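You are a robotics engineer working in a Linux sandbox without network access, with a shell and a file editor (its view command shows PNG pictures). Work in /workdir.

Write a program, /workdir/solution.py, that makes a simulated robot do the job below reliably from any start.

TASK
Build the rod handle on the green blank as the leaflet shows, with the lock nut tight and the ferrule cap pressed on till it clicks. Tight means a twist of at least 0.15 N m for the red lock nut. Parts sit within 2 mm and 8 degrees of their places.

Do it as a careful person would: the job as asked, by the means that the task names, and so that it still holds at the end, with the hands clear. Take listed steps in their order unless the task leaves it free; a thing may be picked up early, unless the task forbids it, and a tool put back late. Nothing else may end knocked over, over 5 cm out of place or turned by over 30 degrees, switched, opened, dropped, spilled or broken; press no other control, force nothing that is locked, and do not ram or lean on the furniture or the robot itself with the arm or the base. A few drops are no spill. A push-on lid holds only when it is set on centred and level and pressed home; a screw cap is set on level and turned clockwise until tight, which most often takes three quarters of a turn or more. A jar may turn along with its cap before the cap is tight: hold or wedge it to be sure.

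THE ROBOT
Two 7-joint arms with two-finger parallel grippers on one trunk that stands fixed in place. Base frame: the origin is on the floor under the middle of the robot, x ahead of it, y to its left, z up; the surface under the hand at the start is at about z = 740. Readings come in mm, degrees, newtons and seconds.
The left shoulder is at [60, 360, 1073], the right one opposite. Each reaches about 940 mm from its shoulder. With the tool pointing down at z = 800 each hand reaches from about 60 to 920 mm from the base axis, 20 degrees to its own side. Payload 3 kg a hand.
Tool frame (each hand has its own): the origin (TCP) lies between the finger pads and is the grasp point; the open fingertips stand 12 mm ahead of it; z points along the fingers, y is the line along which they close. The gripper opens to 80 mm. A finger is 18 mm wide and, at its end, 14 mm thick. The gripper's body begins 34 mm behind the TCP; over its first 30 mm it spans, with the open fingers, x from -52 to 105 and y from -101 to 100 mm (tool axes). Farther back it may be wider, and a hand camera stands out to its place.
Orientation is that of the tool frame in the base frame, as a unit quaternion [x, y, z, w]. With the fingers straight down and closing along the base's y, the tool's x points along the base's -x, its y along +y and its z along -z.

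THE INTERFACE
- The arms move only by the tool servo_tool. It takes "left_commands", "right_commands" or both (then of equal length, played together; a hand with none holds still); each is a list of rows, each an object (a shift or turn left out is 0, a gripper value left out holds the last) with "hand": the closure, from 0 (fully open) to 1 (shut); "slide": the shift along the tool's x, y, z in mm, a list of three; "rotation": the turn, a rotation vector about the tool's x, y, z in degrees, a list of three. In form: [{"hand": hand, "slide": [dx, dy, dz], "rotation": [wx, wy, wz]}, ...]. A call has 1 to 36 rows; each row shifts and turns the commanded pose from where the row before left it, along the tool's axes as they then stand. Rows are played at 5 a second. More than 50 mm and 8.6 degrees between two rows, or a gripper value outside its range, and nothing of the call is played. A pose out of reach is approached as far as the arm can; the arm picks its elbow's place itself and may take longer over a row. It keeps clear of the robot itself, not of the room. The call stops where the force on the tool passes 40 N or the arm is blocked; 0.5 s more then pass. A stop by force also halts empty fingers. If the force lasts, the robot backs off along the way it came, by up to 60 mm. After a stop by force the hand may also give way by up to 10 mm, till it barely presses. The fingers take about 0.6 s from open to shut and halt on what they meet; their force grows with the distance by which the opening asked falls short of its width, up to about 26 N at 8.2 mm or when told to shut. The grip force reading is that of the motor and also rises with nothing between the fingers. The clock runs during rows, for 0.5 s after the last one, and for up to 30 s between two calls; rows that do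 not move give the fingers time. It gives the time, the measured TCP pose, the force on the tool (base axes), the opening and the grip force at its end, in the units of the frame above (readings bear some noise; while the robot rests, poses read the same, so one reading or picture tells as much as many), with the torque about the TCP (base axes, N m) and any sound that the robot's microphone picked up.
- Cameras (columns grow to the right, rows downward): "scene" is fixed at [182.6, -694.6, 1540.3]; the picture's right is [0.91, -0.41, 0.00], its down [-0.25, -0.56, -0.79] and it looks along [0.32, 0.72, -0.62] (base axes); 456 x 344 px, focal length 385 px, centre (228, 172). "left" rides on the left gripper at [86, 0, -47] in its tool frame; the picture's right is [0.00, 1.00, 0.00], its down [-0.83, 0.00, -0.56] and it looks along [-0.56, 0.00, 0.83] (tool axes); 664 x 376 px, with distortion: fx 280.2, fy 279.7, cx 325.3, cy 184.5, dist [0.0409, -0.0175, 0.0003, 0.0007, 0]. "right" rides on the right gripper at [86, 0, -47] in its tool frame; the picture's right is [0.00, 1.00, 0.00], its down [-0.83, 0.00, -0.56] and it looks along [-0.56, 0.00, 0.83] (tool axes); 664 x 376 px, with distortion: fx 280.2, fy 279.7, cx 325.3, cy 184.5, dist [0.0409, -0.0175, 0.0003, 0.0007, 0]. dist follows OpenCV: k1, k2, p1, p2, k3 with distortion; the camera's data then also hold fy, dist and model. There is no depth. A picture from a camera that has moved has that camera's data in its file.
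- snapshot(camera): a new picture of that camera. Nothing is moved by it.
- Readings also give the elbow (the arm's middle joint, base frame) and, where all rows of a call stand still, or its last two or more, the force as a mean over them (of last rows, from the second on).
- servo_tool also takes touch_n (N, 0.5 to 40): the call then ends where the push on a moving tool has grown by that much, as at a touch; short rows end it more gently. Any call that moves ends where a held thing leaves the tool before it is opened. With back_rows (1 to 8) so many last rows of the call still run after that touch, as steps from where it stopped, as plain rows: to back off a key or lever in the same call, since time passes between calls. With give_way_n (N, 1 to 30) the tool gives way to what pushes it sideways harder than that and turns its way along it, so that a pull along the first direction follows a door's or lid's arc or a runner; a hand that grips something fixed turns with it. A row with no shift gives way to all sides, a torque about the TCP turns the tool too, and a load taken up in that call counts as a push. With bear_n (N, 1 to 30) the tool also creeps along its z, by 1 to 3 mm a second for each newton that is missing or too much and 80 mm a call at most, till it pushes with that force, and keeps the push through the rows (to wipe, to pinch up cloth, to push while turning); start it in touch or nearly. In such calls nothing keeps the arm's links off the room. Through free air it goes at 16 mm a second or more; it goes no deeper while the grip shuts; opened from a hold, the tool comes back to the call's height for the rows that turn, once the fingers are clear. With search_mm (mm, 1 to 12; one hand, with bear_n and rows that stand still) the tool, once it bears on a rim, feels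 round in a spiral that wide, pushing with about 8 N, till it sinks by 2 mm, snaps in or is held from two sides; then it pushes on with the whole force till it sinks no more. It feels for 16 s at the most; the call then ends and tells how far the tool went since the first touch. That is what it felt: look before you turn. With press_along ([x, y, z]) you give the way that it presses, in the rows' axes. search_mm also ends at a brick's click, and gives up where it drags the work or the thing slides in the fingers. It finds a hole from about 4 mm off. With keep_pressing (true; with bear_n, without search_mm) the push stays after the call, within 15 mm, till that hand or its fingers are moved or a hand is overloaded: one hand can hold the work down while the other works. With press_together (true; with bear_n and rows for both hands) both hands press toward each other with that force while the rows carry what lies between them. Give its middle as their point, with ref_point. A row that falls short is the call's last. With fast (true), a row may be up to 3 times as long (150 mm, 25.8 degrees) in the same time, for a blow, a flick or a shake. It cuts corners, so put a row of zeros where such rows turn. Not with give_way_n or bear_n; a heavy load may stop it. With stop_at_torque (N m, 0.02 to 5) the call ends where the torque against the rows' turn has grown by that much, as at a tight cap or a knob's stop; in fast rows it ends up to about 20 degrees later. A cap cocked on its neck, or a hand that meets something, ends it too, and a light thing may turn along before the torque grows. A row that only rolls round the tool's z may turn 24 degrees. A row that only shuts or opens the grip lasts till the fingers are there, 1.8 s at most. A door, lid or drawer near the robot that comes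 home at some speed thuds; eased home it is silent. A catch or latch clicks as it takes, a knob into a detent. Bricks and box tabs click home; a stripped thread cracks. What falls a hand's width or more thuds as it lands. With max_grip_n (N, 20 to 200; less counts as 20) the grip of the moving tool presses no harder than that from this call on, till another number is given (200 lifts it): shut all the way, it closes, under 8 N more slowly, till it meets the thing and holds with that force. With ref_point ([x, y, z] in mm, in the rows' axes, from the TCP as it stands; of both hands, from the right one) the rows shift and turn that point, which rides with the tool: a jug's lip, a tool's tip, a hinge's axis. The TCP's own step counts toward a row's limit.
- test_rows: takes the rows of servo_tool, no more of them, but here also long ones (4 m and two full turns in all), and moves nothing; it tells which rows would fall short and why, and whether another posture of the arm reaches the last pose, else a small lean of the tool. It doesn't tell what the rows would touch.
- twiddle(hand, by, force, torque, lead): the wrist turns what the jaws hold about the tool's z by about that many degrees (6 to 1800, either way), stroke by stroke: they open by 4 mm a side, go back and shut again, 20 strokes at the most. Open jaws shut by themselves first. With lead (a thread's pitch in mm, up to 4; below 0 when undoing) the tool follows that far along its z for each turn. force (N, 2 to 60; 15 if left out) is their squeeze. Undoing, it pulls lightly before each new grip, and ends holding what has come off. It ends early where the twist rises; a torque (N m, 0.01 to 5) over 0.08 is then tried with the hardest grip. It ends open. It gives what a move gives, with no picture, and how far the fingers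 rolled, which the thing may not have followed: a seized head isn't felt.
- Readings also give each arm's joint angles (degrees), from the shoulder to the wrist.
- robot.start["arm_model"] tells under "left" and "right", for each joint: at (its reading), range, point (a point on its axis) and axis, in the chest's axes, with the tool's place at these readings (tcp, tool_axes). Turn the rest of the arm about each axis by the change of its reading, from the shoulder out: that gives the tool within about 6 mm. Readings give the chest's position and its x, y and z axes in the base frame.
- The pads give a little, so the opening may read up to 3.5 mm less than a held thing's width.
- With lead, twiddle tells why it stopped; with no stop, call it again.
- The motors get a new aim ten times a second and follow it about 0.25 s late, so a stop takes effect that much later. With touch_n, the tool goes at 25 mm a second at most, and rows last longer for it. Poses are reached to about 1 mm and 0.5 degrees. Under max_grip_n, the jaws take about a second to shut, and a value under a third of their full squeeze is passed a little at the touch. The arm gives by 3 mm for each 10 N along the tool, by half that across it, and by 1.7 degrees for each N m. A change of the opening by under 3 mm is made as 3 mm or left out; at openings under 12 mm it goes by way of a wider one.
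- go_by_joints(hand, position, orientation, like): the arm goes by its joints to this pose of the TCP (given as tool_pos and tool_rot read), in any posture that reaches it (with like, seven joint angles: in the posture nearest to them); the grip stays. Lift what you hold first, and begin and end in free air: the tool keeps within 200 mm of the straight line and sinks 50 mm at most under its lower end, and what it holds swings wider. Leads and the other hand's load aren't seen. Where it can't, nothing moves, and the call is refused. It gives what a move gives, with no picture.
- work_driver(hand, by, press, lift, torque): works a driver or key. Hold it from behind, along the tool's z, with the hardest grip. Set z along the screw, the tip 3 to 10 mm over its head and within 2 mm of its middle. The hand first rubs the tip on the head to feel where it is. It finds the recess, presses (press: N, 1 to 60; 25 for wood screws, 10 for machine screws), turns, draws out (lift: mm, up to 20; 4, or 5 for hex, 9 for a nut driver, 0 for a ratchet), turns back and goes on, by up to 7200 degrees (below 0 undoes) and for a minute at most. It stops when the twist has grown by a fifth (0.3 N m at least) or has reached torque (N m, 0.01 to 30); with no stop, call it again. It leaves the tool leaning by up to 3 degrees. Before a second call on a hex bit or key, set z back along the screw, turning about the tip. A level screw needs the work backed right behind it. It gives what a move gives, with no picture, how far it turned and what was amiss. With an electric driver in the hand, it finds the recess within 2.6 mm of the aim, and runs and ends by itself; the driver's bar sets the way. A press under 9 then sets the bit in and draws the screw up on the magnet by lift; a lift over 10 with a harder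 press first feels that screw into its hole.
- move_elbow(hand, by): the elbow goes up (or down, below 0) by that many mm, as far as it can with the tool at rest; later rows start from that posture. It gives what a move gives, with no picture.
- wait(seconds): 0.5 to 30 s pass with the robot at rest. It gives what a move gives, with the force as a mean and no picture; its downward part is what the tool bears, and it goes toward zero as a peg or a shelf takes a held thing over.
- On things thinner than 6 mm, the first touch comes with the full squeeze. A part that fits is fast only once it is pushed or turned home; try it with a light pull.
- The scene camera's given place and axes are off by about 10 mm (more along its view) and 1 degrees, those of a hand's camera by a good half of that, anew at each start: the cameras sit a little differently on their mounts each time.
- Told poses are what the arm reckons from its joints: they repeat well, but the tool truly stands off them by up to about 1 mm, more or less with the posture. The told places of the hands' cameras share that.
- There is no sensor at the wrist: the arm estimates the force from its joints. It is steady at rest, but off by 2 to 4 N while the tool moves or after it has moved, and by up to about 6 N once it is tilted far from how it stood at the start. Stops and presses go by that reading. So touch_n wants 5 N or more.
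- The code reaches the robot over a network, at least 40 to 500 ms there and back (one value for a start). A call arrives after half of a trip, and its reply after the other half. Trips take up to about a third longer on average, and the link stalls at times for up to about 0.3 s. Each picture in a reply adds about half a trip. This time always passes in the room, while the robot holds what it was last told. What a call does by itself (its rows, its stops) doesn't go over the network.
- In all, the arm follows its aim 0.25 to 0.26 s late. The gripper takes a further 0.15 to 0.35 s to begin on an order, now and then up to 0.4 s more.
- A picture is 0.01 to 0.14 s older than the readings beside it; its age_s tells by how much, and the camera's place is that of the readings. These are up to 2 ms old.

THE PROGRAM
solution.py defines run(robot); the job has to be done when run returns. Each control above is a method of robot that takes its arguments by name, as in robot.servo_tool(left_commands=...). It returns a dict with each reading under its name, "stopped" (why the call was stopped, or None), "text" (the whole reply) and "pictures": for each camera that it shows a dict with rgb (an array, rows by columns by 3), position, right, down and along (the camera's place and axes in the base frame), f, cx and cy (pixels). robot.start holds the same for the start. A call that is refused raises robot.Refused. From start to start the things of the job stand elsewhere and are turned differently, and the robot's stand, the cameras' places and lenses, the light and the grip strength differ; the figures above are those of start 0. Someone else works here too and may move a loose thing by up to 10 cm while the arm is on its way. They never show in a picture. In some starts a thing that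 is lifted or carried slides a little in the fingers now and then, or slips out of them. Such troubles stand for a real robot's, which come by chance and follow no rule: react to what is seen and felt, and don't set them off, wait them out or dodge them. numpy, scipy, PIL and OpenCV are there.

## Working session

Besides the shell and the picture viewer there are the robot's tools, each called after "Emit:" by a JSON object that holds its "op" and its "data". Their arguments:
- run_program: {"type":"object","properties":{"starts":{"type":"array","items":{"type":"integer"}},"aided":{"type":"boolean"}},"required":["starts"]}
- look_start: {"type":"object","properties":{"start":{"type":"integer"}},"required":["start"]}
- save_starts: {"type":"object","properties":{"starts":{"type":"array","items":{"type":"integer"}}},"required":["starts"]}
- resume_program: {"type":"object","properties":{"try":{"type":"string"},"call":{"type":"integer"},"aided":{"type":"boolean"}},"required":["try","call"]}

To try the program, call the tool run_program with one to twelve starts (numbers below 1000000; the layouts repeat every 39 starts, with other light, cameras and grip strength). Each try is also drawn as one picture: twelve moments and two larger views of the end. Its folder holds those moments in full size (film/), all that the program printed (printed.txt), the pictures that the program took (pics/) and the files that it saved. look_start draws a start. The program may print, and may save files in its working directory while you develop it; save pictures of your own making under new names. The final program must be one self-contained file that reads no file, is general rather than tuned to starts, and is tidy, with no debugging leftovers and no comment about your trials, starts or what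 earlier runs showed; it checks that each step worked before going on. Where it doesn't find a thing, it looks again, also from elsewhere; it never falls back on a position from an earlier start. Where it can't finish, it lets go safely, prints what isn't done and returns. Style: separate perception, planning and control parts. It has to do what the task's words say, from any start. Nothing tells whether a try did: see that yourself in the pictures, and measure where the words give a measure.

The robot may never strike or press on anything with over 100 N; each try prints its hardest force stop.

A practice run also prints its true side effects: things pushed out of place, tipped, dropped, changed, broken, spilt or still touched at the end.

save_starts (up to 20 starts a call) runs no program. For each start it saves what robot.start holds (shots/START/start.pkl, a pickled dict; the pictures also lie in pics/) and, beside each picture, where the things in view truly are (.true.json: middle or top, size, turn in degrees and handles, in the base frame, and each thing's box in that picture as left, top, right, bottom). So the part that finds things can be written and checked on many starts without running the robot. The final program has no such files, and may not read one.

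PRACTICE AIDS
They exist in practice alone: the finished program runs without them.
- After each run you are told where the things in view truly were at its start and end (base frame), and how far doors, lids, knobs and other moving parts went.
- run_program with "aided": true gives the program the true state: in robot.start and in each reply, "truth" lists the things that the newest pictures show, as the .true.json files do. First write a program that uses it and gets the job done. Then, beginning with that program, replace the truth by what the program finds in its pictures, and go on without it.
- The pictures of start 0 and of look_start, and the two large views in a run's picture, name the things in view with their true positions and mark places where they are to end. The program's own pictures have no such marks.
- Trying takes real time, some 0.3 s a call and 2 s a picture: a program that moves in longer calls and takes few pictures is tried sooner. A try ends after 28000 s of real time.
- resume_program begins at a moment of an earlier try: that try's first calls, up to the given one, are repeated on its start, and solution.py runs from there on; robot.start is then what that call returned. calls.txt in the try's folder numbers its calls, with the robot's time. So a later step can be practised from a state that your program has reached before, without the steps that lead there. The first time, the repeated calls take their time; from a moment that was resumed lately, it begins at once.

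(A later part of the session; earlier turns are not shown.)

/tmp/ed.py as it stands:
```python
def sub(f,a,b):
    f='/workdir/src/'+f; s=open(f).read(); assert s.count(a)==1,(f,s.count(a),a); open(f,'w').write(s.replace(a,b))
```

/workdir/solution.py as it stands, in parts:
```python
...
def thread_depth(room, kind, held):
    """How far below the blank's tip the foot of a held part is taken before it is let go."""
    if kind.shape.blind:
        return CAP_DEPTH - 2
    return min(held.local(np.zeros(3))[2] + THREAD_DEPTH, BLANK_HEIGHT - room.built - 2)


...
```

```bash
cd /workdir && cp dev/solution_v1.py solution.py
cat src/n_bench.py src/o_job.py | grep -v 'note('
```

```text
# ======================================================================================
# Control: both arms at the bench, and looking it over
# ======================================================================================

Station = namedtuple("Station", "x y z yaw tilt opening")
Station.__doc__ = "Where the left hand takes a picture of the table; the right hand mirrors it."
SURVEYS = ((Station(470, 190, 1075, 0, 22, 80), Station(720, 190, 1075, 0, 22, 20)),
           (Station(430, 380, 1100, 20, 15, 20), Station(690, 400, 1075, -15, 25, 80)),
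           (Station(520, 140, 1130, -30, 10, 20), Station(740, 150, 1075, 25, 10, 80)),
           (Station(400, 620, 1100, 10, 25, 20), Station(660, 640, 1100, 20, 15, 80)))
PLATE_SCORE, CALIBRATION_SUPPORT = 0.3, 0.35
PARKED_MARGIN = 70.0


def all_views(survey):
    return sum(survey.values(), [])


class Bench:
    """The two arms and what is known of the things before them."""

    def __init__(self, robot):
        self.arms = [Arm(robot, side) for side in ("left", "right")]
        for arm in self.arms:
            centres, radii = self.other(arm).chain.balls(self.other(arm).parked_joints)
            arm.neighbour = Balls(centres, radii + PARKED_MARGIN)
        self.room, self.first_surveys = None, []
        self.feet = {}  # the blank's foot as each arm finds it

    def other(self, arm):
        return self.arms[arm is self.arms[0]]

    def park(self):
        for arm in sorted(self.arms, key=lambda arm: not arm.way_out):
            arm.park()

    def withdraw(self):
        """Lets go of whatever the hands have hold of at their work, and parks them."""
        for arm in self.arms:
            if arm.way_out and arm.width < arm.work_opening - 3:
                arm.open_to(arm.work_opening)
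        self.park()

    def has_heard(self, sound):
        return any(sound in arm.heard for arm in self.arms)

    def enter(self, routes, opening=None, beside=None):
        """Goes down the first of the routes that can be gone.

        The other arm is parked for it, unless it is at work: then beside holds its balls.
        """
        for route in islice((route for route in routes if swing_is_clear(route, self.room, beside)), 12):
            arm, top = route.arm, (route.descent[0], route.joints)
            arm.leave()
            if not beside:
                self.other(arm).park()
            there = swing_is_clear(route, self.room, beside, arm.joints) and arm.go_by_joints(*top)
            if not there:
                arm.park()
            with self.room.trying(route):
                if there or arm.go_by_joints(*top):
                    arm.descend(route, route.opening if opening is None else opening)
                    return route
        raise Mishap("no arm found a way to its work")

    def inspect(self, height):
        """Views of the blank from one side after another, each with the place on the blank at that height."""
        routes = plan_inspection(self.arms, self.room)
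        for _ in range(3):
            if routes:
                route = self.enter(routes)
                yield route.arm.look(), self.feet[route.arm].shifted(height * UP)
                routes = [other for other in routes if other.work[0].distance(route.work[0])[1] > 50]

    def survey(self, stations):
        """Views of the table from both hands, arm by arm."""
        self.park()
        views = {arm: [] for arm in self.arms}
        for x, y, z, yaw, tilt, opening in stations:
            goals = [Pose(np.array([x, arm.sign * y, z], float), tool_axes(arm.sign * yaw, tilt)) for arm in self.arms]
            move_together(self.arms, [arm.chain.within_reach(goal) for arm, goal in zip(self.arms, goals)], opening)
            for arm in self.arms:
                views[arm].append(arm.look())
        move_together(self.arms, [arm.parked for arm in self.arms], FULL_OPENING)
        self.park()
        return views

    def calibrate(self, arm, views, plate):
        """Looks down on the blank from three sides and fits the camera's mount and the blank's foot; True if so."""
        over = arm.chain.within_reach(Pose(plate.p * [1, 1, 0] + (TABLE_Z + BLANK_HEIGHT + 40) * UP, FINGERS_DOWN)).p
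        poses = [Pose(over, tool_axes(arm.chain.bearing(over) + yaw)) for yaw in (-70, 0, 70)]
        arm.way_out = [poses[-1].toward(arm.parked, 0.2).shifted(25 * UP)]
        arm.move(poses[0].shifted(30 * UP))
        close_views = []
        for pose in poses:
            arm.move(pose, rest=4)
            close_views.append(arm.look())
        arm.park()
        arm.mount, self.feet[arm], support = calibrate(views + close_views, plate)
        return support.mean(axis=0).min() > CALIBRATION_SUPPORT

    def set_up(self):
        """Looks the table over from all places, and finds the blank, the cameras' true places and the backdrop."""
        self.first_surveys = [self.survey(stations) for stations in SURVEYS]
        for views in self.first_surveys[:3]:
            plate, score = max(map(find_plate, all_views(views)), key=lambda found: found[1])
            if score > PLATE_SCORE and all([self.calibrate(arm, views[arm], plate) for arm in self.arms]):
                left, right = (self.feet[arm] for arm in self.arms)
                if left.distance(right)[0] < 4:
                    foot = left.toward(right, 0.5)
                    self.room = Room(foot, find_backdrop(all_views(views), foot))
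                    return self.take_stock(LEAFLET_ORDER, self.first_surveys)
            for arm in self.arms:
                arm.mount = arm.told_mount
        raise Mishap("the blank was not found")

    def take_stock(self, wanted, surveys=None):
        """Goes through more and more surveys, new ones unless they are given, until all the wanted parts are found."""
        room, views, first_views = self.room, [], []
        for survey, first in zip(surveys or map(self.survey, SURVEYS), self.first_surveys):
            for arm in self.arms:
                for view in survey[arm] + first[arm]:
                    view.set_mount(arm.mount)
                    cover_fixture(view, room.foot, room.built)
            views, first_views = views + all_views(survey), first_views + all_views(first)
            region = changed_places(views, first_views) & (room.backdrop > 0)
            room.parts = find_parts(views, wanted, room.foot, region, room.absent)
            if not lacking(wanted, room.parts):
                return
# ======================================================================================
# Control: taking a part and bringing it to the blank
# ======================================================================================

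GRIP_FORCE = 22.0
HOVER = 10.0
AIMS = ((0, 0, 3), (0, 0, 5), (1.5, 0, 5), (-1.5, 0, 5), (0, 1.5, 7), (0, -1.5, 7))  # off the tip, and how wide to feel
MOVES_PER_PART, MOST_REPEATS = 14, 4


@dataclass
class Hold:
    """A part in an arm's fingers: its pose in the tool's frame, and the opening that it took."""
    arm: Arm
    kind: Kind
    pose: Pose
    width: float

    @property
    def lost(self):
        return self.arm.width < self.width - 6

    def check(self):
        if self.lost:
            raise Mishap(f"the {self.kind.name} slipped out of the fingers")


def fits_width(width, expected):
    return -8.0 < width - expected < 2.0


def rest_alike(part, other):
    """Whether two fits of one part have its axis the same way."""
    return part.pose.R[:, 2] @ other.pose.R[:, 2] > np.cos(np.radians(10))


class Threader:
    """Brings the loose parts on to the blank."""

    def __init__(self, bench):
        self.bench, self.arms = bench, bench.arms
        self.hold = None
        self.handled = set()  # the kinds that may no longer stand as they were laid out

    @property
    def room(self):
        return self.bench.room

    def look_closely(self, arm, part):
        """The part as the hand over it sees it."""
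        as_laid_out = part.attitude == UPRIGHT and part.kind not in self.handled
        seen = measure_closely(arm.look(), part, self.room.foot, doubt=1.5 if as_laid_out else 1.05)
        if seen.score < CLOSE_SCORE:
            self.room.absent.append(part)
            raise Mishap(f"the {part.kind.name} was no longer there")
        return seen

    def close_on(self, route, part, seen):
        """Lowers the fingers round the part where it was seen, with another look just over it, and shuts them."""
        arm, kind = route.arm, part.kind
        over, grip = (pose.shifted(seen.middle - part.middle) for pose in route.work)
        arm.way_out.insert(0, over)
        top = seen.pose.apply(kind.shape.hull)[:, 2].max()
        if not arm.move(over, step=10.0) or not arm.feel_to(grip.shifted((top + 24 - grip.p[2]) * UP)):
            raise Mishap(f"the hand met something over the {kind.name}")
        again, _ = fit_resting([arm.look()], seen)
        if again.score < CLOSE_SCORE or np.linalg.norm(again.middle - seen.middle) > 3:
            raise Mishap(f"the {kind.name} was no longer there")
        self.handled.add(kind)
        if not arm.feel_to(grip):
            raise Mishap(f"the fingers met something on their way to the {kind.name}")
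        arm.grip(GRIP_FORCE)
        if not fits_width(arm.width, grip_width(part)):
            raise Mishap(f"the fingers did not close on the {kind.name}")

    def pick_up(self, transfer):
        """Takes the transfer's part, and says so; one that rests in another way than was thought is noted and left."""
        part, route = transfer.part, self.bench.enter(transfer.routes)
        arm, kind = route.arm, part.kind
        seen = self.look_closely(arm, part)
        self.room.parts.remove(part)
        if not rest_alike(seen, part):
            self.room.parts.append(seen)
            return False
        with self.room.trying(route):
            self.close_on(route, part, seen)
        self.hold = Hold(arm, kind, centred(arm.pose.inverse().times(seen.pose), kind), arm.width)
        arm.leave()
        self.hold.check()
        return True

    def let_go(self):
        hold, self.hold = self.hold, None
        hold.arm.open_to(hold.width + 12, rest=4)

    def set_down(self, *attitudes):
        """Sets the held part on a free spot, in the first of the attitudes that the arm can manage; returns it."""
        hold, arm = self.hold, self.hold.arm
        plans = (plan_setting_down(arm, self.room, hold.kind, hold.pose, attitude) for attitude in attitudes)
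        route = self.bench.enter(next(filter(None, plans), []), opening=0.0)
        hold.check()
        arm.feel_to(route.work[-1])
        part = settled(Part(hold.kind, arm.pose.times(hold.pose), 1.0), self.room.foot)
        self.room.parts.append(part)
        self.let_go()
        arm.leave()
        return part

    def stands_on_its_head(self, part):
        """Whether a butt ring that has been handled is seen to stand with the lead-in of its bore on top."""
        if part.kind is BUTT and BUTT in self.handled:
            with suppress(Mishap):
                return shows_lead_in(self.bench.enter(plan_peering(self.arms, self.room, part)).arm.look(), part)
        return False

    def turn_over(self, part):
        """Lays a standing part on its side and then stands it on its other end."""
        for attitude in (LYING, UPSIDE_DOWN):
            transfer = easiest_transfer(self.arms, self.room, [part], attitude)
            if not transfer or not self.pick_up(transfer):
                raise Mishap(f"the {part.kind.name} could not be turned over")
            part = self.set_down(attitude)

    def feel_on(self, start, depth, engaged, width):
        """Lowers the held part from over the tip, feeling for its bore where it touches, and says if it is on."""
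        arm = self.hold.arm
        for _ in range(3):
            missing = arm.pose.p[2] - (start.p[2] - HOVER - depth)
            if missing < 2 or arm.feel_to(arm.aim.shifted(-missing * UP)):
                break
            self.hold.check()
            arm.press_down(10, search_mm=width)
            if start.p[2] - HOVER - arm.pose.p[2] > engaged:
                break
        self.hold.check()
        return start.p[2] - HOVER - arm.pose.p[2] > engaged

    def thread(self):
        """Puts the held part over the blank's tip and lets it slide down."""
        hold, arm, kind = self.hold, self.hold.arm, self.hold.kind
        self.bench.enter(plan_threading(arm, self.room, kind, hold.pose), opening=0.0)
        hold.check()
        view = arm.look()
        sag = measure_sag(view, kind, view.tool.times(hold.pose))
        tip = measure_tip(view, self.bench.feet[arm], max(self.room.built + 15, 150))
        foot = arm.aim.times(hold.pose).p - sag * UP
        over = arm.aim.shifted(tip + HOVER * UP - foot)
        arm.way_out.insert(0, over)
        depth = thread_depth(self.room, kind, hold.pose)
        for x, y, width in AIMS:
            arm.move(over.shifted((x, y, 0)), step=10.0, rest=4)
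            hold.check()
            if self.feel_on(over, depth, CAP_DEPTH - 5 if kind.shape.blind else 18.0, width):
                arm.way_out.insert(0, Pose(np.r_[arm.aim.p[:2], over.p[2]], arm.aim.R))
                self.let_go()
                return
            arm.move(arm.aim.shifted((over.p[2] - arm.aim.p[2]) * UP), step=10.0, rest=4)
            arm.aim = arm.pose
        raise Mishap(f"the {kind.name} would not go on the blank")

    def ease_down(self, kind, lift):
        """Takes a part that hangs on the blank by its sides, and lowers it until it is free."""
        height = self.room.resting_height(kind) + lift + kind.shape.height / 2
        route = self.bench.enter(plan_side_grips(self.arms, self.room, height))
        arm = route.arm
        if arm.feel_to(route.work[1]):
            arm.grip(GRIP_FORCE)
            arm.feel_to(route.work[1].shifted(-min(lift, 15) * UP))
            arm.open_to(route.opening)

    def reverse_nut(self):
        """Lifts off a nut that has slid over its thread without taking, and puts it on with its other end first."""
        foot = self.room.foot.shifted(self.room.built * UP)
        route = self.bench.enter(plan_side_grips(self.arms, self.room, self.room.built + 12))
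        arm = route.arm
        if not arm.feel_to(route.work[1]):
            raise Mishap("the hand met something on its way to the lock nut")
        arm.grip(GRIP_FORCE)
        held = centred(arm.pose.inverse().times(Part(NUT, foot).reversed().pose), NUT)
        clear = route.work[1].shifted(self.room.tip + TIP_GAP * UP - foot.p)
        if not fits_width(arm.width, 2 * NUT.shape.radius) or not arm.feel_to(clear):
            raise Mishap("the lock nut did not come off")
        self.hold, arm.way_out = Hold(arm, NUT, held, arm.width), route.descent[:1]
        self.thread()

    def sits(self, kind):
        """Whether a part of that kind is at its place on the blank; one too high or too low is put right first."""
        for _ in range(4):
            looks = self.bench.inspect(self.room.resting_height(kind))
            lifts = (find_on_blank(view, kind, place) for view, place in looks)
            lift = next((lift for lift in lifts if lift is not None), None)
            if not lift:
                return lift is not None
            if lift > 0:
                self.ease_down(kind, lift)
            else:
                self.reverse_nut()
        raise Mishap(f"the {kind.name} is stuck on the blank")

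    def advance(self, to_do):
        """Makes the next move toward having the first of the parts on the blank, and says whether it is there now."""
        kind = to_do[0]
        if kind in self.handled and kind in lacking(to_do, self.room.parts) and self.sits(kind):
            return True
        for _ in range(3):
            transfer = plan_transfer(self.arms, self.room, kind)
            if not transfer:
                raise Mishap(f"no {kind.name} was found within reach")
            if transfer.attitude is None and self.stands_on_its_head(transfer.part):
                self.turn_over(transfer.part)
                return False
            if self.pick_up(transfer):
                if transfer.attitude is None:
                    self.thread()
                    return self.sits(kind)
                self.set_down(transfer.attitude)
                return False
        raise Mishap(f"the {kind.name} did not rest as it was seen to")

    def put_on(self, to_do):
        """Gets the first of the parts that are still to do on to the blank; after a mishap it looks and tries anew."""
        troubles = Counter()
        for _ in range(MOVES_PER_PART):
            try:
                if self.advance(to_do):
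                    self.room.built += to_do[0].rise
                    return
            except Mishap as mishap:
                print(f"Putting on the {to_do[0].name}: {mishap}.")
                troubles[str(mishap)] += 1
                if troubles[str(mishap)] > MOST_REPEATS:
                    raise
                self.free_hands()
            self.bench.take_stock(to_do)
        raise Mishap(f"the {to_do[0].name} could not be put on")

    def free_hands(self):
        """Sets down a part that is held, lets go of anything else, and parks the arms."""
        for _ in range(2):
            if self.hold:
                self.hold.arm.grip(GRIP_FORCE)
                if self.hold.lost:
                    self.hold = None
                else:
                    with suppress(Mishap):
                        self.set_down(UPRIGHT, LYING, UPSIDE_DOWN)
        if self.hold:
            raise Mishap(f"no place was found to set the {self.hold.kind.name} down")
        self.bench.withdraw()
```

```bash
cd /workdir && cat > /tmp/w.py <<'EOF'
import sys; sys.path.insert(0,'/tmp')
from ed import sub
sub('n_bench.py','''    def has_heard(self, sound):
        return any(sound in arm.heard for arm in self.arms)
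''','''    def listen_anew(self):
        for arm in self.arms:
            arm.heard = ""

    def has_heard(self, sound):
        """Whether that sound has come since the listening began anew."""
        return any(sound in arm.heard for arm in self.arms)
''')
sub('o_job.py','''        depth = thread_depth(self.room, kind, hold.pose)
''','''        depth = thread_depth(self.room, kind, hold.pose)
        self.bench.listen_anew()
''')
EOF
python3 /tmp/w.py && python3 dev/final.py && diff dev/solution_v1.py solution.py; cp solution.py dev/solution_v2.py; grep -n -i 'trial\b.*"""\|#.*\(trial\|start [0-9]\|run [0-9]\|debug\|todo\)\|truth\|open(\|pickle\|imwrite\|note(' solution.py; grep -n '#' solution.py | grep -v '# ====' | cut -c1-150
```

```text
unused ['_', '__doc__', '__init__', 'run']
undefined []
unused in outline {'eye'}
2173 lines; over 120: 0
1710a1711,1714
>     def listen_anew(self):
>         for arm in self.arms:
>             arm.heard = ""
> 
1711a1716
>         """Whether that sound has come since the listening began anew."""
1947a1953
>         self.bench.listen_anew()
19:# Geometry
89:# The things of the job
277:NUT_TRAVEL, CAP_DEPTH = 6.0, 11.0  # how far the loose nut rests over its seat, and how deep the loose cap sits
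281:# Perception: pictures and edges
411:        glare = 0.5 * (far - near) / (far + near + 1)  # blur makes the brighter side look wider
489:# Perception: the plate, the blank and the cameras' mounts
597:# Perception: the loose parts
740:# Perception: parts in any attitude
930:# Perception: a part in the fingers, and the handle on the blank
994:# Planning: the arms' reach and bulk
1004:    [(0, y, z, 20) for y in np.linspace(-81, 81, 11) for z in (-54, -80)]  # body
1005:    + [(-36, 0, -63, 17), (-30, 0, -76, 20)]  # the block on its back
1006:    + [(93, y, -62, 21) for y in (-9, 9)] + [(72, 0, -85, 14), (52, 0, -100, 14)]  # camera and stalk
1007:    + [(0, y, -128, 36) for y in (-52, 52)] + [(0, 0, z, 48) for z in (-130, -170, -210, -250)], float)  # wrist
1123:# Planning: what is in the way
1146:        self.absent, self.failures = [], []  # the finds, and the ends of the routes, that came to nothing
1214:# Planning: ways down to the work
1219:TRAVEL_CLEARANCE = 66.0  # a move by joints may sink by 50 mm
1233:    joints: np.ndarray  # at the first pose of the descent
1236:    work_joints: np.ndarray  # at the last pose of the work
1319:# Planning: taking a part and bringing it to the blank or to a better place
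1330:PEERING = np.array([24.0, 0, -56])  # where the camera is from what it peers at, along the tool's axes
1477:# Planning: work on the handle
1530:# Control: one arm
1552:        self.neighbour = None  # the balls of the other arm when it is parked
1553:        self.way_out, self.work_opening = [], FULL_OPENING  # how it gets back up, and how far it may open down there
1669:# Control: both arms at the bench, and looking it over
1695:        self.feet = {}  # the blank's foot as each arm finds it
1805:# Control: taking a part and bringing it to the blank
1810:AIMS = ((0, 0, 3), (0, 0, 5), (1.5, 0, 5), (-1.5, 0, 5), (0, 1.5, 7), (0, -1.5, 7))  # off the tip, and how wide to feel
1846:        self.handled = set()  # the kinds that may no longer stand as they were laid out
2057:# Control: the lock nut and the cap
2143:# The job
```

```bash
cd /workdir && ls runs/033_start124/pics | head -12; ls start0/pics; python3 - <<'EOF'
import glob,json
from PIL import Image
print([ (f, Image.open(f).size) for f in sorted(glob.glob('runs/033_start124/film/*'))[:3]])
EOF
ls *.png /tmp/*.png 2>/dev/null | head -40
```

```text
000_left.json
000_left.png
000_right.json
000_right.png
000_scene.json
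000_scene.png
005_left.json
005_left.png
006_right.json
006_right.png
008_left.json
008_left.png
000_left.json
000_left.png
000_right.json
000_right.png
000_scene.json
000_scene.png
[('runs/033_start124/film/00_0s.png', (640, 400)), ('runs/033_start124/film/01_40s.png', (640, 400)), ('runs/033_start124/film/02_69s.png', (640, 400))]
/tmp/L00.png
/tmp/L01.png
/tmp/L02.png
/tmp/L03.png
/tmp/L04.png
/tmp/L05.png
/tmp/L06.png
/tmp/L07.png
/tmp/L08.png
/tmp/L09.png
/tmp/L10.png
/tmp/L11.png
/tmp/L12.png
/tmp/L13.png
/tmp/L14.png
/tmp/L15.png
/tmp/L16.png
/tmp/L17.png
/tmp/L18.png
/tmp/L19.png
/tmp/L20.png
/tmp/L21.png
/tmp/L22.png
/tmp/L23.png
/tmp/L24.png
/tmp/L25.png
/tmp/L26.png
/tmp/L27.png
/tmp/L28.png
/tmp/L29.png
/tmp/L30.png
/tmp/L31.png
/tmp/L32.png
/tmp/L33.png
/tmp/L34.png
/tmp/L35.png
/tmp/L36.png
/tmp/L37.png
/tmp/L38.png
/tmp/a.png
```

Emit:
{"op": "run_program", "data": {"starts": [405,406,409,410,413,414,415,417,418,419,420,421], "aided": false}}

```text
start 405: the program ran to its end; ended at 915 s after 439 calls; force stops 0; side effects: none; picture: runs/035_start405/film.png
truly, at the start (base frame, mm): rubber butt ring middle [537.0, -51.0, 749.0], turned -16.0 degrees; pale cork ring middle [557.0, 254.0, 746.0], turned -147.0 degrees; dark cork ring middle [636.0, 265.0, 746.0], turned 75.0 degrees; pale cork ring middle [597.0, 335.0, 746.0], turned -107.0 degrees; pale cork ring middle [430.0, 309.0, 746.0], turned 2.0 degrees; dark cork ring middle [726.0, 180.0, 746.0], turned -124.0 degrees; pale cork ring middle [617.0, 28.0, 746.0], turned 9.0 degrees; gold trim ring middle [749.0, 274.0, 744.0], turned -127.0 degrees; reel seat middle [699.0, 20.0, 777.0], turned 10.0 degrees; sliding hood middle [782.0, 80.0, 747.0], turned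 -87.0 degrees; tapered fore grip middle [402.0, -30.0, 757.0], turned -109.0 degrees; winding check middle [616.0, -43.0, 744.0], turned 51.0 degrees; red lock nut middle [590.0, -145.0, 746.0], turned -3.0 degrees; yellow ferrule cap middle [454.0, 61.0, 749.0], turned 18.0 degrees
truly, at the end (base frame, mm): rubber butt ring middle [615.0, 121.0, 775.0], turned 21.0 degrees; pale cork ring middle [615.0, 120.0, 790.0], turned -170.0 degrees; dark cork ring middle [615.0, 121.0, 803.0], turned 61.0 degrees; pale cork ring middle [615.0, 120.0, 815.0], turned -122.0 degrees; pale cork ring middle [615.0, 120.0, 828.0], turned 22.0 degrees; dark cork ring middle [615.0, 120.0, 841.0], turned -145.0 degrees; pale cork ring middle [615.0, 121.0, 853.0], turned 19.0 degrees; gold trim ring middle [615.0, 120.0, 864.0], turned -127.0 degrees; reel seat middle [615.0, 120.0, 905.0], turned 26.0 degrees; sliding hood middle [615.0, 120.0, 916.0], turned -110.0 degrees; tapered fore grip middle [615.0, 120.0, 959.0], turned -101.0 degrees; winding check middle [615.0, 120.0, 980.0], turned 51.0 degrees; red lock nut middle [615.0, 120.0, 929.0], turned -37.0 degrees; yellow ferrule cap middle [615.0, 120.0, 1008.0], turned 17.0 degrees
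The handle is built, the lock nut is tight and the cap has clicked.

start 406: the program ran to its end; ended at 1421 s after 574 calls; force stops 0; side effects: none; picture: runs/035_start406/film.png
truly, at the start (base frame, mm): rubber butt ring middle [707.0, -89.0, 749.0], turned -147.0 degrees; pale cork ring middle [602.0, -48.0, 746.0], turned -169.0 degrees; dark cork ring middle [479.0, 78.0, 746.0], turned -142.0 degrees; pale cork ring middle [742.0, -164.0, 746.0], turned -115.0 degrees; pale cork ring middle [713.0, -16.0, 746.0], turned 41.0 degrees; dark cork ring middle [690.0, 106.0, 746.0], turned 85.0 degrees; pale cork ring middle [376.0, -175.0, 746.0], turned -162.0 degrees; gold trim ring middle [544.0, -371.0, 744.0], turned 2.0 degrees; reel seat middle [638.0, -417.0, 777.0], turned -139.0 degrees; sliding hood middle [549.0, -437.0, 747.0], turned 174.0 degrees; tapered fore grip middle [552.0, -293.0, 757.0], turned 33.0 degrees; winding check middle [503.0, -126.0, 744.0], turned -117.0 degrees; red lock nut middle [481.0, -552.0, 746.0], turned 97.0 degrees; yellow ferrule cap middle [715.0, -223.0, 749.0], turned -153.0 degrees
truly, at the end (base frame, mm): rubber butt ring middle [615.0, -180.0, 775.0], turned 166.0 degrees; pale cork ring middle [615.0, -180.0, 790.0], turned 163.0 degrees; dark cork ring middle [615.0, -180.0, 803.0], turned -149.0 degrees; pale cork ring middle [616.0, -180.0, 853.0], turned -134.0 degrees; pale cork ring middle [615.0, -180.0, 815.0], turned -11.0 degrees; dark cork ring middle [615.0, -180.0, 841.0], turned 18.0 degrees; pale cork ring middle [615.0, -180.0, 828.0], turned 175.0 degrees; gold trim ring middle [615.0, -180.0, 864.0], turned 0.0 degrees; reel seat middle [615.0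, -180.0, 905.0], turned 55.0 degrees; sliding hood middle [615.0, -180.0, 916.0], turned 130.0 degrees; tapered fore grip middle [615.0, -180.0, 959.0], turned 64.0 degrees; winding check middle [615.0, -180.0, 980.0], turned -132.0 degrees; red lock nut middle [615.0, -180.0, 929.0], turned 165.0 degrees; yellow ferrule cap middle [615.0, -180.0, 1008.0], turned 52.0 degrees
Putting on the rubber butt ring: the rubber butt ring was no longer there.
Putting on the reel seat: the reel seat slipped out of the fingers.
Putting on the yellow ferrule cap: the right arm was stopped: stopped (right hand): the held thing left the tool; the commanded pose is now the measured one.
The handle is built, the lock nut is tight and the cap has clicked.

start 409: the program ran to its end; ended at 1168 s after 520 calls; force stops 0; side effects: none; picture: runs/035_start409/film.png
truly, at the start (base frame, mm): rubber butt ring middle [748.0, 36.0, 749.0], turned 157.0 degrees; pale cork ring middle [529.0, 359.0, 746.0], turned 147.0 degrees; dark cork ring middle [589.0, 264.0, 746.0], turned -140.0 degrees; pale cork ring middle [738.0, 97.0, 746.0], turned 67.0 degrees; pale cork ring middle [551.0, 432.0, 746.0], turned 47.0 degrees; dark cork ring middle [702.0, 364.0, 746.0], turned 40.0 degrees; pale cork ring middle [366.0, 164.0, 746.0], turned 105.0 degrees; gold trim ring middle [684.0, 230.0, 744.0], turned -45.0 degrees; reel seat middle [659.0, 24.0, 777.0], turned 173.0 degrees; sliding hood middle [500.0, 179.0, 747.0], turned 56.0 degrees; tapered fore grip middle [567.0, -48.0, 757.0], turned -28.0 degrees; winding check middle [579.0, 30.0, 744.0], turned -177.0 degrees; red lock nut middle [648.0, -133.0, 746.0], turned -41.0 degrees; yellow ferrule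 cap middle [528.0, -178.0, 749.0], turned 130.0 degrees
truly, at the end (base frame, mm): rubber butt ring middle [615.0, 120.0, 775.0], turned 160.0 degrees; pale cork ring middle [615.0, 120.0, 790.0], turned 103.0 degrees; dark cork ring middle [615.0, 120.0, 803.0], turned -155.0 degrees; pale cork ring middle [615.0, 120.0, 853.0], turned 37.0 degrees; pale cork ring middle [615.0, 120.0, 815.0], turned -13.0 degrees; dark cork ring middle [615.0, 120.0, 841.0], turned -3.0 degrees; pale cork ring middle [615.0, 120.0, 828.0], turned 61.0 degrees; gold trim ring middle [615.0, 120.0, 864.0], turned 1.0 degrees; reel seat middle [615.0, 120.0, 905.0], turned 104.0 degrees; sliding hood middle [615.0, 120.0, 916.0], turned 73.0 degrees; tapered fore grip middle [615.0, 120.0, 959.0], turned -13.0 degrees; winding check middle [615.0, 120.0, 980.0], turned 57.0 degrees; red lock nut middle [615.0, 120.0, 929.0], turned -5.0 degrees; yellow ferrule cap middle [615.0, 120.0, 1008.0], turned 145.0 degrees
Putting on the winding check: the right arm was stopped on its way up: stopped in row 11 (right hand): the held thing left the tool; the commanded pose is now the measured one.
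The handle is built, the lock nut is tight and the cap has clicked.

start 410: the program ran to its end; ended at 956 s after 446 calls; force stops 0; side effects: none; picture: runs/035_start410/film.png
truly, at the start (base frame, mm): rubber butt ring middle [694.0, -36.0, 749.0], turned -55.0 degrees; pale cork ring middle [561.0, 132.0, 746.0], turned 61.0 degrees; dark cork ring middle [649.0, 276.0, 746.0], turned -158.0 degrees; pale cork ring middle [807.0, -3.0, 746.0], turned 130.0 degrees; pale cork ring middle [442.0, 402.0, 746.0], turned -27.0 degrees; dark cork ring middle [751.0, 415.0, 746.0], turned 82.0 degrees; pale cork ring middle [427.0, 144.0, 746.0], turned 104.0 degrees; gold trim ring middle [689.0, 198.0, 744.0], turned 105.0 degrees; reel seat middle [722.0, -243.0, 777.0], turned 79.0 degrees; sliding hood middle [434.0, -113.0, 747.0], turned 141.0 degrees; tapered fore grip middle [629.0, -170.0, 757.0], turned -144.0 degrees; winding check middle [597.0, -96.0, 744.0], turned -171.0 degrees; red lock nut middle [527.0, 39.0, 746.0], turned 161.0 degrees; yellow ferrule cap middle [508.0, -89.0, 749.0], turned 70.0 degrees
truly, at the end (base frame, mm): rubber butt ring middle [665.0, 70.0, 775.0], turned -27.0 degrees; pale cork ring middle [665.0, 70.0, 790.0], turned 45.0 degrees; dark cork ring middle [665.0, 70.0, 803.0], turned 178.0 degrees; pale cork ring middle [665.0, 70.0, 853.0], turned 127.0 degrees; pale cork ring middle [665.0, 70.0, 828.0], turned -21.0 degrees; dark cork ring middle [665.0, 70.0, 841.0], turned 82.0 degrees; pale cork ring middle [665.0, 70.0, 815.0], turned 60.0 degrees; gold trim ring middle [665.0, 70.0, 864.0], turned 80.0 degrees; reel seat middle [665.0, 70.0, 905.0], turned 66.0 degrees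; sliding hood middle [665.0, 70.0, 916.0], turned 131.0 degrees; tapered fore grip middle [665.0, 70.0, 959.0], turned -98.0 degrees; winding check middle [665.0, 70.0, 980.0], turned -156.0 degrees; red lock nut middle [665.0, 70.0, 929.0], turned 128.0 degrees; yellow ferrule cap middle [665.0, 70.0, 1008.0], turned 85.0 degrees
The handle is built, the lock nut is tight and the cap has clicked.

start 413: the program ran to its end; ended at 1062 s after 459 calls; force stops 0; side effects: none; picture: runs/035_start413/film.png
truly, at the start (base frame, mm): rubber butt ring middle [594.0, 343.0, 749.0], turned 23.0 degrees; pale cork ring middle [720.0, 128.0, 746.0], turned 141.0 degrees; dark cork ring middle [695.0, 41.0, 746.0], turned -158.0 degrees; pale cork ring middle [624.0, 259.0, 746.0], turned -55.0 degrees; pale cork ring middle [681.0, 390.0, 746.0], turned 172.0 degrees; dark cork ring middle [491.0, 238.0, 746.0], turned -86.0 degrees; pale cork ring middle [720.0, 282.0, 746.0], turned 20.0 degrees; gold trim ring middle [597.0, 444.0, 744.0], turned 0.0 degrees; reel seat middle [599.0, -4.0, 777.0], turned -162.0 degrees; sliding hood middle [567.0, 289.0, 747.0], turned 179.0 degrees; tapered fore grip middle [703.0, -221.0, 757.0], turned -111.0 degrees; winding check middle [463.0, -62.0, 744.0], turned 117.0 degrees; red lock nut middle [511.0, 35.0, 746.0], turned -61.0 degrees; yellow ferrule cap middle [491.0, -149.0, 749.0], turned -51.0 degrees
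truly, at the end (base frame, mm): rubber butt ring middle [615.0, 120.0, 775.0], turned -1.0 degrees; pale cork ring middle [616.0, 120.0, 853.0], turned 141.0 degrees; dark cork ring middle [615.0, 120.0, 841.0], turned -170.0 degrees; pale cork ring middle [615.0, 120.0, 790.0], turned -54.0 degrees; pale cork ring middle [615.0, 120.0, 815.0], turned 127.0 degrees; dark cork ring middle [615.0, 120.0, 803.0], turned -78.0 degrees; pale cork ring middle [615.0, 120.0, 828.0], turned -10.0 degrees; gold trim ring middle [615.0, 120.0, 864.0], turned -10.0 degrees; reel seat middle [615.0, 120.0, 905.0], turned -164.0 degrees; sliding hood middle [615.0, 120.0, 916.0], turned -52.0 degrees; tapered fore grip middle [615.0, 120.0, 959.0], turned -110.0 degrees; winding check middle [615.0, 120.0, 980.0], turned 110.0 degrees; red lock nut middle [615.0, 120.0, 929.0], turned -70.0 degrees; yellow ferrule cap middle [615.0, 120.0, 1008.0], turned 24.0 degrees
Putting on the gold trim ring: the left arm was stopped on its way up: stopped in row 11 (left hand): the held thing left the tool; the commanded pose is now the measured one.
The handle is built, the lock nut is tight and the cap has clicked.

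start 414: the program ran to its end; ended at 1047 s after 474 calls; force stops 0; side effects: none; picture: runs/035_start414/film.png
truly, at the start (base frame, mm): rubber butt ring middle [586.0, 98.0, 749.0], turned 161.0 degrees; pale cork ring middle [494.0, -89.0, 746.0], turned 110.0 degrees; dark cork ring middle [533.0, 43.0, 746.0], turned 177.0 degrees; pale cork ring middle [677.0, 122.0, 746.0], turned 75.0 degrees; pale cork ring middle [771.0, 39.0, 746.0], turned 21.0 degrees; dark cork ring middle [677.0, 277.0, 746.0], turned 18.0 degrees; pale cork ring middle [797.0, -71.0, 746.0], turned 147.0 degrees; gold trim ring middle [547.0, 286.0, 744.0], turned -23.0 degrees; reel seat middle [616.0, -138.0, 777.0], turned 1.0 degrees; sliding hood middle [504.0, -181.0, 747.0], turned -117.0 degrees; tapered fore grip middle [420.0, -225.0, 757.0], turned 116.0 degrees; winding check middle [691.0, -210.0, 744.0], turned -62.0 degrees; red lock nut middle [583.0, -16.0, 746.0], turned -147.0 degrees; yellow ferrule cap middle [585.0, -203.0, 749.0], turned -96.0 degrees; leaflet middle [940.0, 237.0, 873.0], turned -92.0 degrees
truly, at the end (base frame, mm): rubber butt ring middle [665.0, -30.0, 775.0], turned 115.0 degrees; pale cork ring middle [665.0, -29.0, 853.0], turned 100.0 degrees; dark cork ring middle [665.0, -30.0, 841.0], turned 149.0 degrees; pale cork ring middle [665.0, -30.0, 790.0], turned 66.0 degrees; pale cork ring middle [665.0, -30.0, 815.0], turned 51.0 degrees; dark cork ring middle [665.0, -30.0, 803.0], turned -35.0 degrees; pale cork ring middle [665.0, -30.0, 828.0], turned 115.0 degrees; gold trim ring middle [665.0, -29.0, 864.0], turned -96.0 degrees; reel seat middle [665.0, -29.0, 905.0], turned 14.0 degrees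; sliding hood middle [665.0, -29.0, 916.0], turned -140.0 degrees; tapered fore grip middle [665.0, -30.0, 959.0], turned 139.0 degrees; winding check middle [665.0, -30.0, 980.0], turned -62.0 degrees; red lock nut middle [665.0, -30.0, 929.0], turned -129.0 degrees; yellow ferrule cap middle [665.0, -30.0, 1009.0], turned -55.0 degrees
Putting on the pale cork ring: the left arm was stopped: stopped (left hand): the held thing left the tool; the commanded pose is now the measured one.
Putting on the pale cork ring: the pale cork ring was no longer there.
The handle is built, the lock nut is tight and the cap has clicked.

start 415: the program ran to its end; ended at 1010 s after 456 calls; force stops 0; side effects: none; picture: runs/035_start415/film.png
truly, at the start (base frame, mm): rubber butt ring middle [763.0, -186.0, 749.0], turned -111.0 degrees; pale cork ring middle [550.0, 16.0, 746.0], turned -5.0 degrees; dark cork ring middle [651.0, 76.0, 746.0], turned -127.0 degrees; pale cork ring middle [561.0, 107.0, 746.0], turned -144.0 degrees; pale cork ring middle [482.0, -9.0, 746.0], turned -99.0 degrees; dark cork ring middle [730.0, -16.0, 746.0], turned -86.0 degrees; pale cork ring middle [597.0, 179.0, 746.0], turned 136.0 degrees; gold trim ring middle [514.0, -246.0, 744.0], turned 117.0 degrees; reel seat middle [534.0, -348.0, 777.0], turned -169.0 degrees; sliding hood middle [550.0, -79.0, 747.0], turned -159.0 degrees; tapered fore grip middle [599.0, -346.0, 757.0], turned -54.0 degrees; winding check middle [604.0, -222.0, 744.0], turned -104.0 degrees; red lock nut middle [778.0, -98.0, 746.0], turned -118.0 degrees; yellow ferrule cap middle [673.0, -284.0, 749.0], turned -175.0 degrees
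truly, at the end (base frame, mm): rubber butt ring middle [665.0, -130.0, 775.0], turned -148.0 degrees; pale cork ring middle [665.0, -130.0, 790.0], turned -36.0 degrees; dark cork ring middle [665.0, -130.0, 803.0], turned -173.0 degrees; pale cork ring middle [665.0, -130.0, 828.0], turned -160.0 degrees; pale cork ring middle [665.0, -129.0, 815.0], turned -115.0 degrees; dark cork ring middle [665.0, -130.0, 841.0], turned -44.0 degrees; pale cork ring middle [665.0, -130.0, 853.0], turned 140.0 degrees; gold trim ring middle [665.0, -130.0, 864.0], turned 81.0 degrees; reel seat middle [665.0, -130.0, 905.0], turned 99.0 degrees; sliding hood middle [665.0, -130.0, 916.0], turned 122.0 degrees; tapered fore grip middle [665.0, -130.0, 959.0], turned -16.0 degrees; winding check middle [665.0, -130.0, 980.0], turned -82.0 degrees; red lock nut middle [665.0, -130.0, 929.0], turned 131.0 degrees; yellow ferrule cap middle [665.0, -130.0, 1008.0], turned -175.0 degrees
Putting on the rubber butt ring: the rubber butt ring was no longer there.
The handle is built, the lock nut is tight and the cap has clicked.

start 417: the program ran to its end; ended at 999 s after 439 calls; force stops 0; side effects: none; picture: runs/035_start417/film.png
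truly, at the start (base frame, mm): rubber butt ring middle [670.0, 154.0, 749.0], turned 121.0 degrees; pale cork ring middle [774.0, -148.0, 746.0], turned 40.0 degrees; dark cork ring middle [783.0, -32.0, 746.0], turned -77.0 degrees; pale cork ring middle [716.0, -215.0, 746.0], turned -165.0 degrees; pale cork ring middle [453.0, 100.0, 746.0], turned 32.0 degrees; dark cork ring middle [584.0, -182.0, 746.0], turned 50.0 degrees; pale cork ring middle [666.0, 72.0, 746.0], turned 8.0 degrees; gold trim ring middle [485.0, -18.0, 744.0], turned 148.0 degrees; reel seat middle [783.0, -369.0, 777.0], turned -95.0 degrees; sliding hood middle [701.0, -11.0, 747.0], turned -50.0 degrees; tapered fore grip middle [351.0, -353.0, 757.0], turned -169.0 degrees; winding check middle [420.0, -322.0, 744.0], turned -138.0 degrees; red lock nut middle [589.0, -325.0, 746.0], turned 40.0 degrees; yellow ferrule cap middle [637.0, -357.0, 749.0], turned 34.0 degrees; leaflet middle [871.0, 221.0, 873.0], turned -85.0 degrees
truly, at the end (base frame, mm): rubber butt ring middle [615.0, -80.0, 775.0], turned 120.0 degrees; pale cork ring middle [615.0, -80.0, 854.0], turned 78.0 degrees; dark cork ring middle [615.0, -80.0, 841.0], turned -26.0 degrees; pale cork ring middle [615.0, -80.0, 828.0], turned 150.0 degrees; pale cork ring middle [615.0, -80.0, 816.0], turned 30.0 degrees; dark cork ring middle [615.0, -80.0, 803.0], turned 42.0 degrees; pale cork ring middle [615.0, -80.0, 790.0], turned 7.0 degrees; gold trim ring middle [615.0, -80.0, 864.0], turned 139.0 degrees; reel seat middle [615.0, -80.0, 905.0], turned -140.0 degrees; sliding hood middle [615.0, -80.0, 916.0], turned -130.0 degrees; tapered fore grip middle [615.0, -80.0, 959.0], turned -78.0 degrees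; winding check middle [615.0, -80.0, 980.0], turned -122.0 degrees; red lock nut middle [615.0, -80.0, 929.0], turned 58.0 degrees; yellow ferrule cap middle [615.0, -80.0, 1008.0], turned 34.0 degrees
The handle is built, the lock nut is tight and the cap has clicked.

start 418: the program ran to its end; ended at 936 s after 437 calls; force stops 0; side effects: none; picture: runs/035_start418/film.png
truly, at the start (base frame, mm): rubber butt ring middle [417.0, -62.0, 749.0], turned 89.0 degrees; pale cork ring middle [508.0, -28.0, 746.0], turned -135.0 degrees; dark cork ring middle [584.0, 258.0, 746.0], turned -48.0 degrees; pale cork ring middle [748.0, -32.0, 746.0], turned -105.0 degrees; pale cork ring middle [589.0, 77.0, 746.0], turned -70.0 degrees; dark cork ring middle [652.0, 282.0, 746.0], turned -146.0 degrees; pale cork ring middle [723.0, 102.0, 746.0], turned -20.0 degrees; gold trim ring middle [659.0, 17.0, 744.0], turned 63.0 degrees; reel seat middle [750.0, -126.0, 777.0], turned 77.0 degrees; sliding hood middle [625.0, -232.0, 747.0], turned -114.0 degrees; tapered fore grip middle [684.0, -393.0, 757.0], turned 49.0 degrees; winding check middle [796.0, -154.0, 744.0], turned 169.0 degrees; red lock nut middle [477.0, -152.0, 746.0], turned -168.0 degrees; yellow ferrule cap middle [681.0, -294.0, 749.0], turned 61.0 degrees
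truly, at the end (base frame, mm): rubber butt ring middle [615.0, -80.0, 775.0], turned 104.0 degrees; pale cork ring middle [615.0, -80.0, 790.0], turned -135.0 degrees; dark cork ring middle [615.0, -80.0, 803.0], turned -28.0 degrees; pale cork ring middle [615.0, -80.0, 853.0], turned -78.0 degrees; pale cork ring middle [615.0, -80.0, 815.0], turned -104.0 degrees; dark cork ring middle [615.0, -80.0, 841.0], turned -147.0 degrees; pale cork ring middle [615.0, -80.0, 828.0], turned -35.0 degrees; gold trim ring middle [615.0, -80.0, 864.0], turned 61.0 degrees; reel seat middle [615.0, -80.0, 905.0], turned 96.0 degrees; sliding hood middle [615.0, -81.0, 916.0], turned 75.0 degrees; tapered fore grip middle [615.0, -80.0, 959.0], turned 55.0 degrees; winding check middle [615.0, -80.0, 980.0], turned -160.0 degrees; red lock nut middle [615.0, -80.0, 929.0], turned -156.0 degrees; yellow ferrule cap middle [615.0, -80.0, 1008.0], turned 91.0 degrees
The handle is built, the lock nut is tight and the cap has clicked.

start 419: the program ran to its end; ended at 962 s after 440 calls; force stops 0; side effects: none; picture: runs/035_start419/film.png
truly, at the start (base frame, mm): rubber butt ring middle [731.0, 165.0, 749.0], turned 168.0 degrees; pale cork ring middle [443.0, 162.0, 746.0], turned -115.0 degrees; dark cork ring middle [570.0, 185.0, 746.0], turned 101.0 degrees; pale cork ring middle [700.0, -134.0, 746.0], turned 78.0 degrees; pale cork ring middle [667.0, 101.0, 746.0], turned 37.0 degrees; dark cork ring middle [653.0, 250.0, 746.0], turned -78.0 degrees; pale cork ring middle [672.0, 163.0, 746.0], turned -19.0 degrees; gold trim ring middle [448.0, 79.0, 744.0], turned -25.0 degrees; reel seat middle [629.0, -338.0, 777.0], turned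 165.0 degrees; sliding hood middle [763.0, 16.0, 747.0], turned -18.0 degrees; tapered fore grip middle [521.0, -101.0, 757.0], turned 8.0 degrees; winding check middle [615.0, -285.0, 744.0], turned -175.0 degrees; red lock nut middle [781.0, -102.0, 746.0], turned 133.0 degrees; yellow ferrule cap middle [494.0, -198.0, 749.0], turned 2.0 degrees
truly, at the end (base frame, mm): rubber butt ring middle [665.0, -30.0, 775.0], turned 177.0 degrees; pale cork ring middle [665.0, -30.0, 828.0], turned 179.0 degrees; dark cork ring middle [665.0, -29.0, 841.0], turned 126.0 degrees; pale cork ring middle [665.0, -30.0, 853.0], turned 89.0 degrees; pale cork ring middle [665.0, -30.0, 815.0], turned 33.0 degrees; dark cork ring middle [665.0, -30.0, 803.0], turned -102.0 degrees; pale cork ring middle [665.0, -30.0, 790.0], turned -27.0 degrees; gold trim ring middle [665.0, -30.0, 864.0], turned -31.0 degrees; reel seat middle [665.0, -30.0, 905.0], turned -166.0 degrees; sliding hood middle [665.0, -30.0, 916.0], turned -80.0 degrees; tapered fore grip middle [665.0, -30.0, 959.0], turned 38.0 degrees; winding check middle [665.0, -30.0, 980.0], turned -175.0 degrees; red lock nut middle [665.0, -30.0, 929.0], turned 81.0 degrees; yellow ferrule cap middle [665.0, -30.0, 1008.0], turned 62.0 degrees
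The handle is built, the lock nut is tight and the cap has clicked.

start 420: the program ran to its end; ended at 1578 s after 638 calls; force stops 0; side effects: none; picture: runs/035_start420/film.png
truly, at the start (base frame, mm): rubber butt ring middle [626.0, 108.0, 749.0], turned 39.0 degrees; pale cork ring middle [674.0, 22.0, 746.0], turned 121.0 degrees; dark cork ring middle [634.0, -71.0, 746.0], turned -7.0 degrees; pale cork ring middle [447.0, -173.0, 746.0], turned 36.0 degrees; pale cork ring middle [514.0, -155.0, 746.0], turned 106.0 degrees; dark cork ring middle [513.0, 19.0, 746.0], turned 114.0 degrees; pale cork ring middle [583.0, -324.0, 746.0], turned 116.0 degrees; gold trim ring middle [436.0, 71.0, 744.0], turned -108.0 degrees; reel seat middle [659.0, -394.0, 777.0], turned 140.0 degrees; sliding hood middle [680.0, -324.0, 747.0], turned -66.0 degrees; tapered fore grip middle [515.0, -316.0, 757.0], turned 145.0 degrees; winding check middle [736.0, -376.0, 744.0], turned 77.0 degrees; red lock nut middle [763.0, -160.0, 746.0], turned 170.0 degrees; yellow ferrule cap middle [743.0, -248.0, 749.0], turned -4.0 degrees
truly, at the end (base frame, mm): rubber butt ring middle [615.0, -180.0, 775.0], turned 56.0 degrees; pale cork ring middle [615.0, -180.0, 828.0], turned 133.0 degrees; dark cork ring middle [615.0, -180.0, 841.0], turned -5.0 degrees; pale cork ring middle [615.0, -180.0, 815.0], turned 11.0 degrees; pale cork ring middle [615.0, -180.0, 790.0], turned 91.0 degrees; dark cork ring middle [615.0, -180.0, 803.0], turned 106.0 degrees; pale cork ring middle [615.0, -180.0, 853.0], turned 107.0 degrees; gold trim ring middle [615.0, -180.0, 864.0], turned -140.0 degrees; reel seat middle [615.0, -180.0, 905.0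], turned -128.0 degrees; sliding hood middle [615.0, -180.0, 916.0], turned 159.0 degrees; tapered fore grip middle [615.0, -180.0, 959.0], turned 174.0 degrees; winding check middle [615.0, -180.0, 980.0], turned 76.0 degrees; red lock nut middle [615.0, -180.0, 929.0], turned 51.0 degrees; yellow ferrule cap middle [615.0, -180.0, 1008.0], turned 29.0 degrees
Putting on the dark cork ring: the dark cork ring was no longer there.
Putting on the reel seat: the right arm was stopped on its way up: stopped in row 9 (right hand): the held thing left the tool; the commanded pose is now the measured one.
Putting on the reel seat: the right arm was stopped: stopped (right hand): the held thing left the tool; the commanded pose is now the measured one.
Tightening the lock nut: the lock nut did not get tight.
The handle is built, the lock nut is tight and the cap has clicked.

start 421: the program ran to its end; ended at 896 s after 423 calls; force stops 0; side effects: none; picture: runs/035_start421/film.png
truly, at the start (base frame, mm): rubber butt ring middle [543.0, -13.0, 749.0], turned 176.0 degrees; pale cork ring middle [809.0, -196.0, 746.0], turned -83.0 degrees; dark cork ring middle [788.0, 267.0, 746.0], turned 109.0 degrees; pale cork ring middle [723.0, 247.0, 746.0], turned 97.0 degrees; pale cork ring middle [718.0, 49.0, 746.0], turned 146.0 degrees; dark cork ring middle [528.0, 67.0, 746.0], turned -9.0 degrees; pale cork ring middle [666.0, -233.0, 746.0], turned 142.0 degrees; gold trim ring middle [765.0, 125.0, 744.0], turned -153.0 degrees; reel seat middle [624.0, -9.0, 777.0], turned -14.0 degrees; sliding hood middle [776.0, -7.0, 747.0], turned -152.0 degrees; tapered fore grip middle [831.0, 4.0, 757.0], turned -93.0 degrees; winding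 check middle [745.0, -415.0, 744.0], turned 165.0 degrees; red lock nut middle [567.0, -346.0, 746.0], turned -147.0 degrees; yellow ferrule cap middle [708.0, -348.0, 749.0], turned -29.0 degrees
truly, at the end (base frame, mm): rubber butt ring middle [715.0, -80.0, 775.0], turned 101.0 degrees; pale cork ring middle [715.0, -80.0, 828.0], turned -54.0 degrees; dark cork ring middle [715.0, -80.0, 841.0], turned 64.0 degrees; pale cork ring middle [715.0, -80.0, 853.0], turned 94.0 degrees; pale cork ring middle [715.0, -80.0, 815.0], turned 145.0 degrees; dark cork ring middle [715.0, -80.0, 803.0], turned -10.0 degrees; pale cork ring middle [715.0, -80.0, 790.0], turned 127.0 degrees; gold trim ring middle [715.0, -80.0, 864.0], turned -154.0 degrees; reel seat middle [715.0, -80.0, 905.0], turned -51.0 degrees; sliding hood middle [715.0, -80.0, 916.0], turned 88.0 degrees; tapered fore grip middle [857.0, 48.0, 753.0], turned 33.0 degrees; winding check middle [745.0, -415.0, 744.0], turned 165.0 degrees; red lock nut middle [715.0, -80.0, 929.0], turned -172.0 degrees; yellow ferrule cap middle [708.0, -348.0, 749.0], turned -29.0 degrees
Putting on the tapered fore grip: the left arm was stopped: stopped (left hand): the held thing left the tool; the commanded pose is now the measured one.
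Putting on the tapered fore grip: no tapered fore grip was found within reach.
Putting on the tapered fore grip: no tapered fore grip was found within reach.
Putting on the tapered fore grip: no tapered fore grip was found within reach.
Putting on the tapered fore grip: no tapered fore grip was found within reach.
Putting on the tapered fore grip: no tapered fore grip was found within reach.
Stopped: no tapered fore grip was found within reach. Not done: putting on the tapered fore grip, putting on the winding check, putting on the yellow ferrule cap, pressing the cap home.
```

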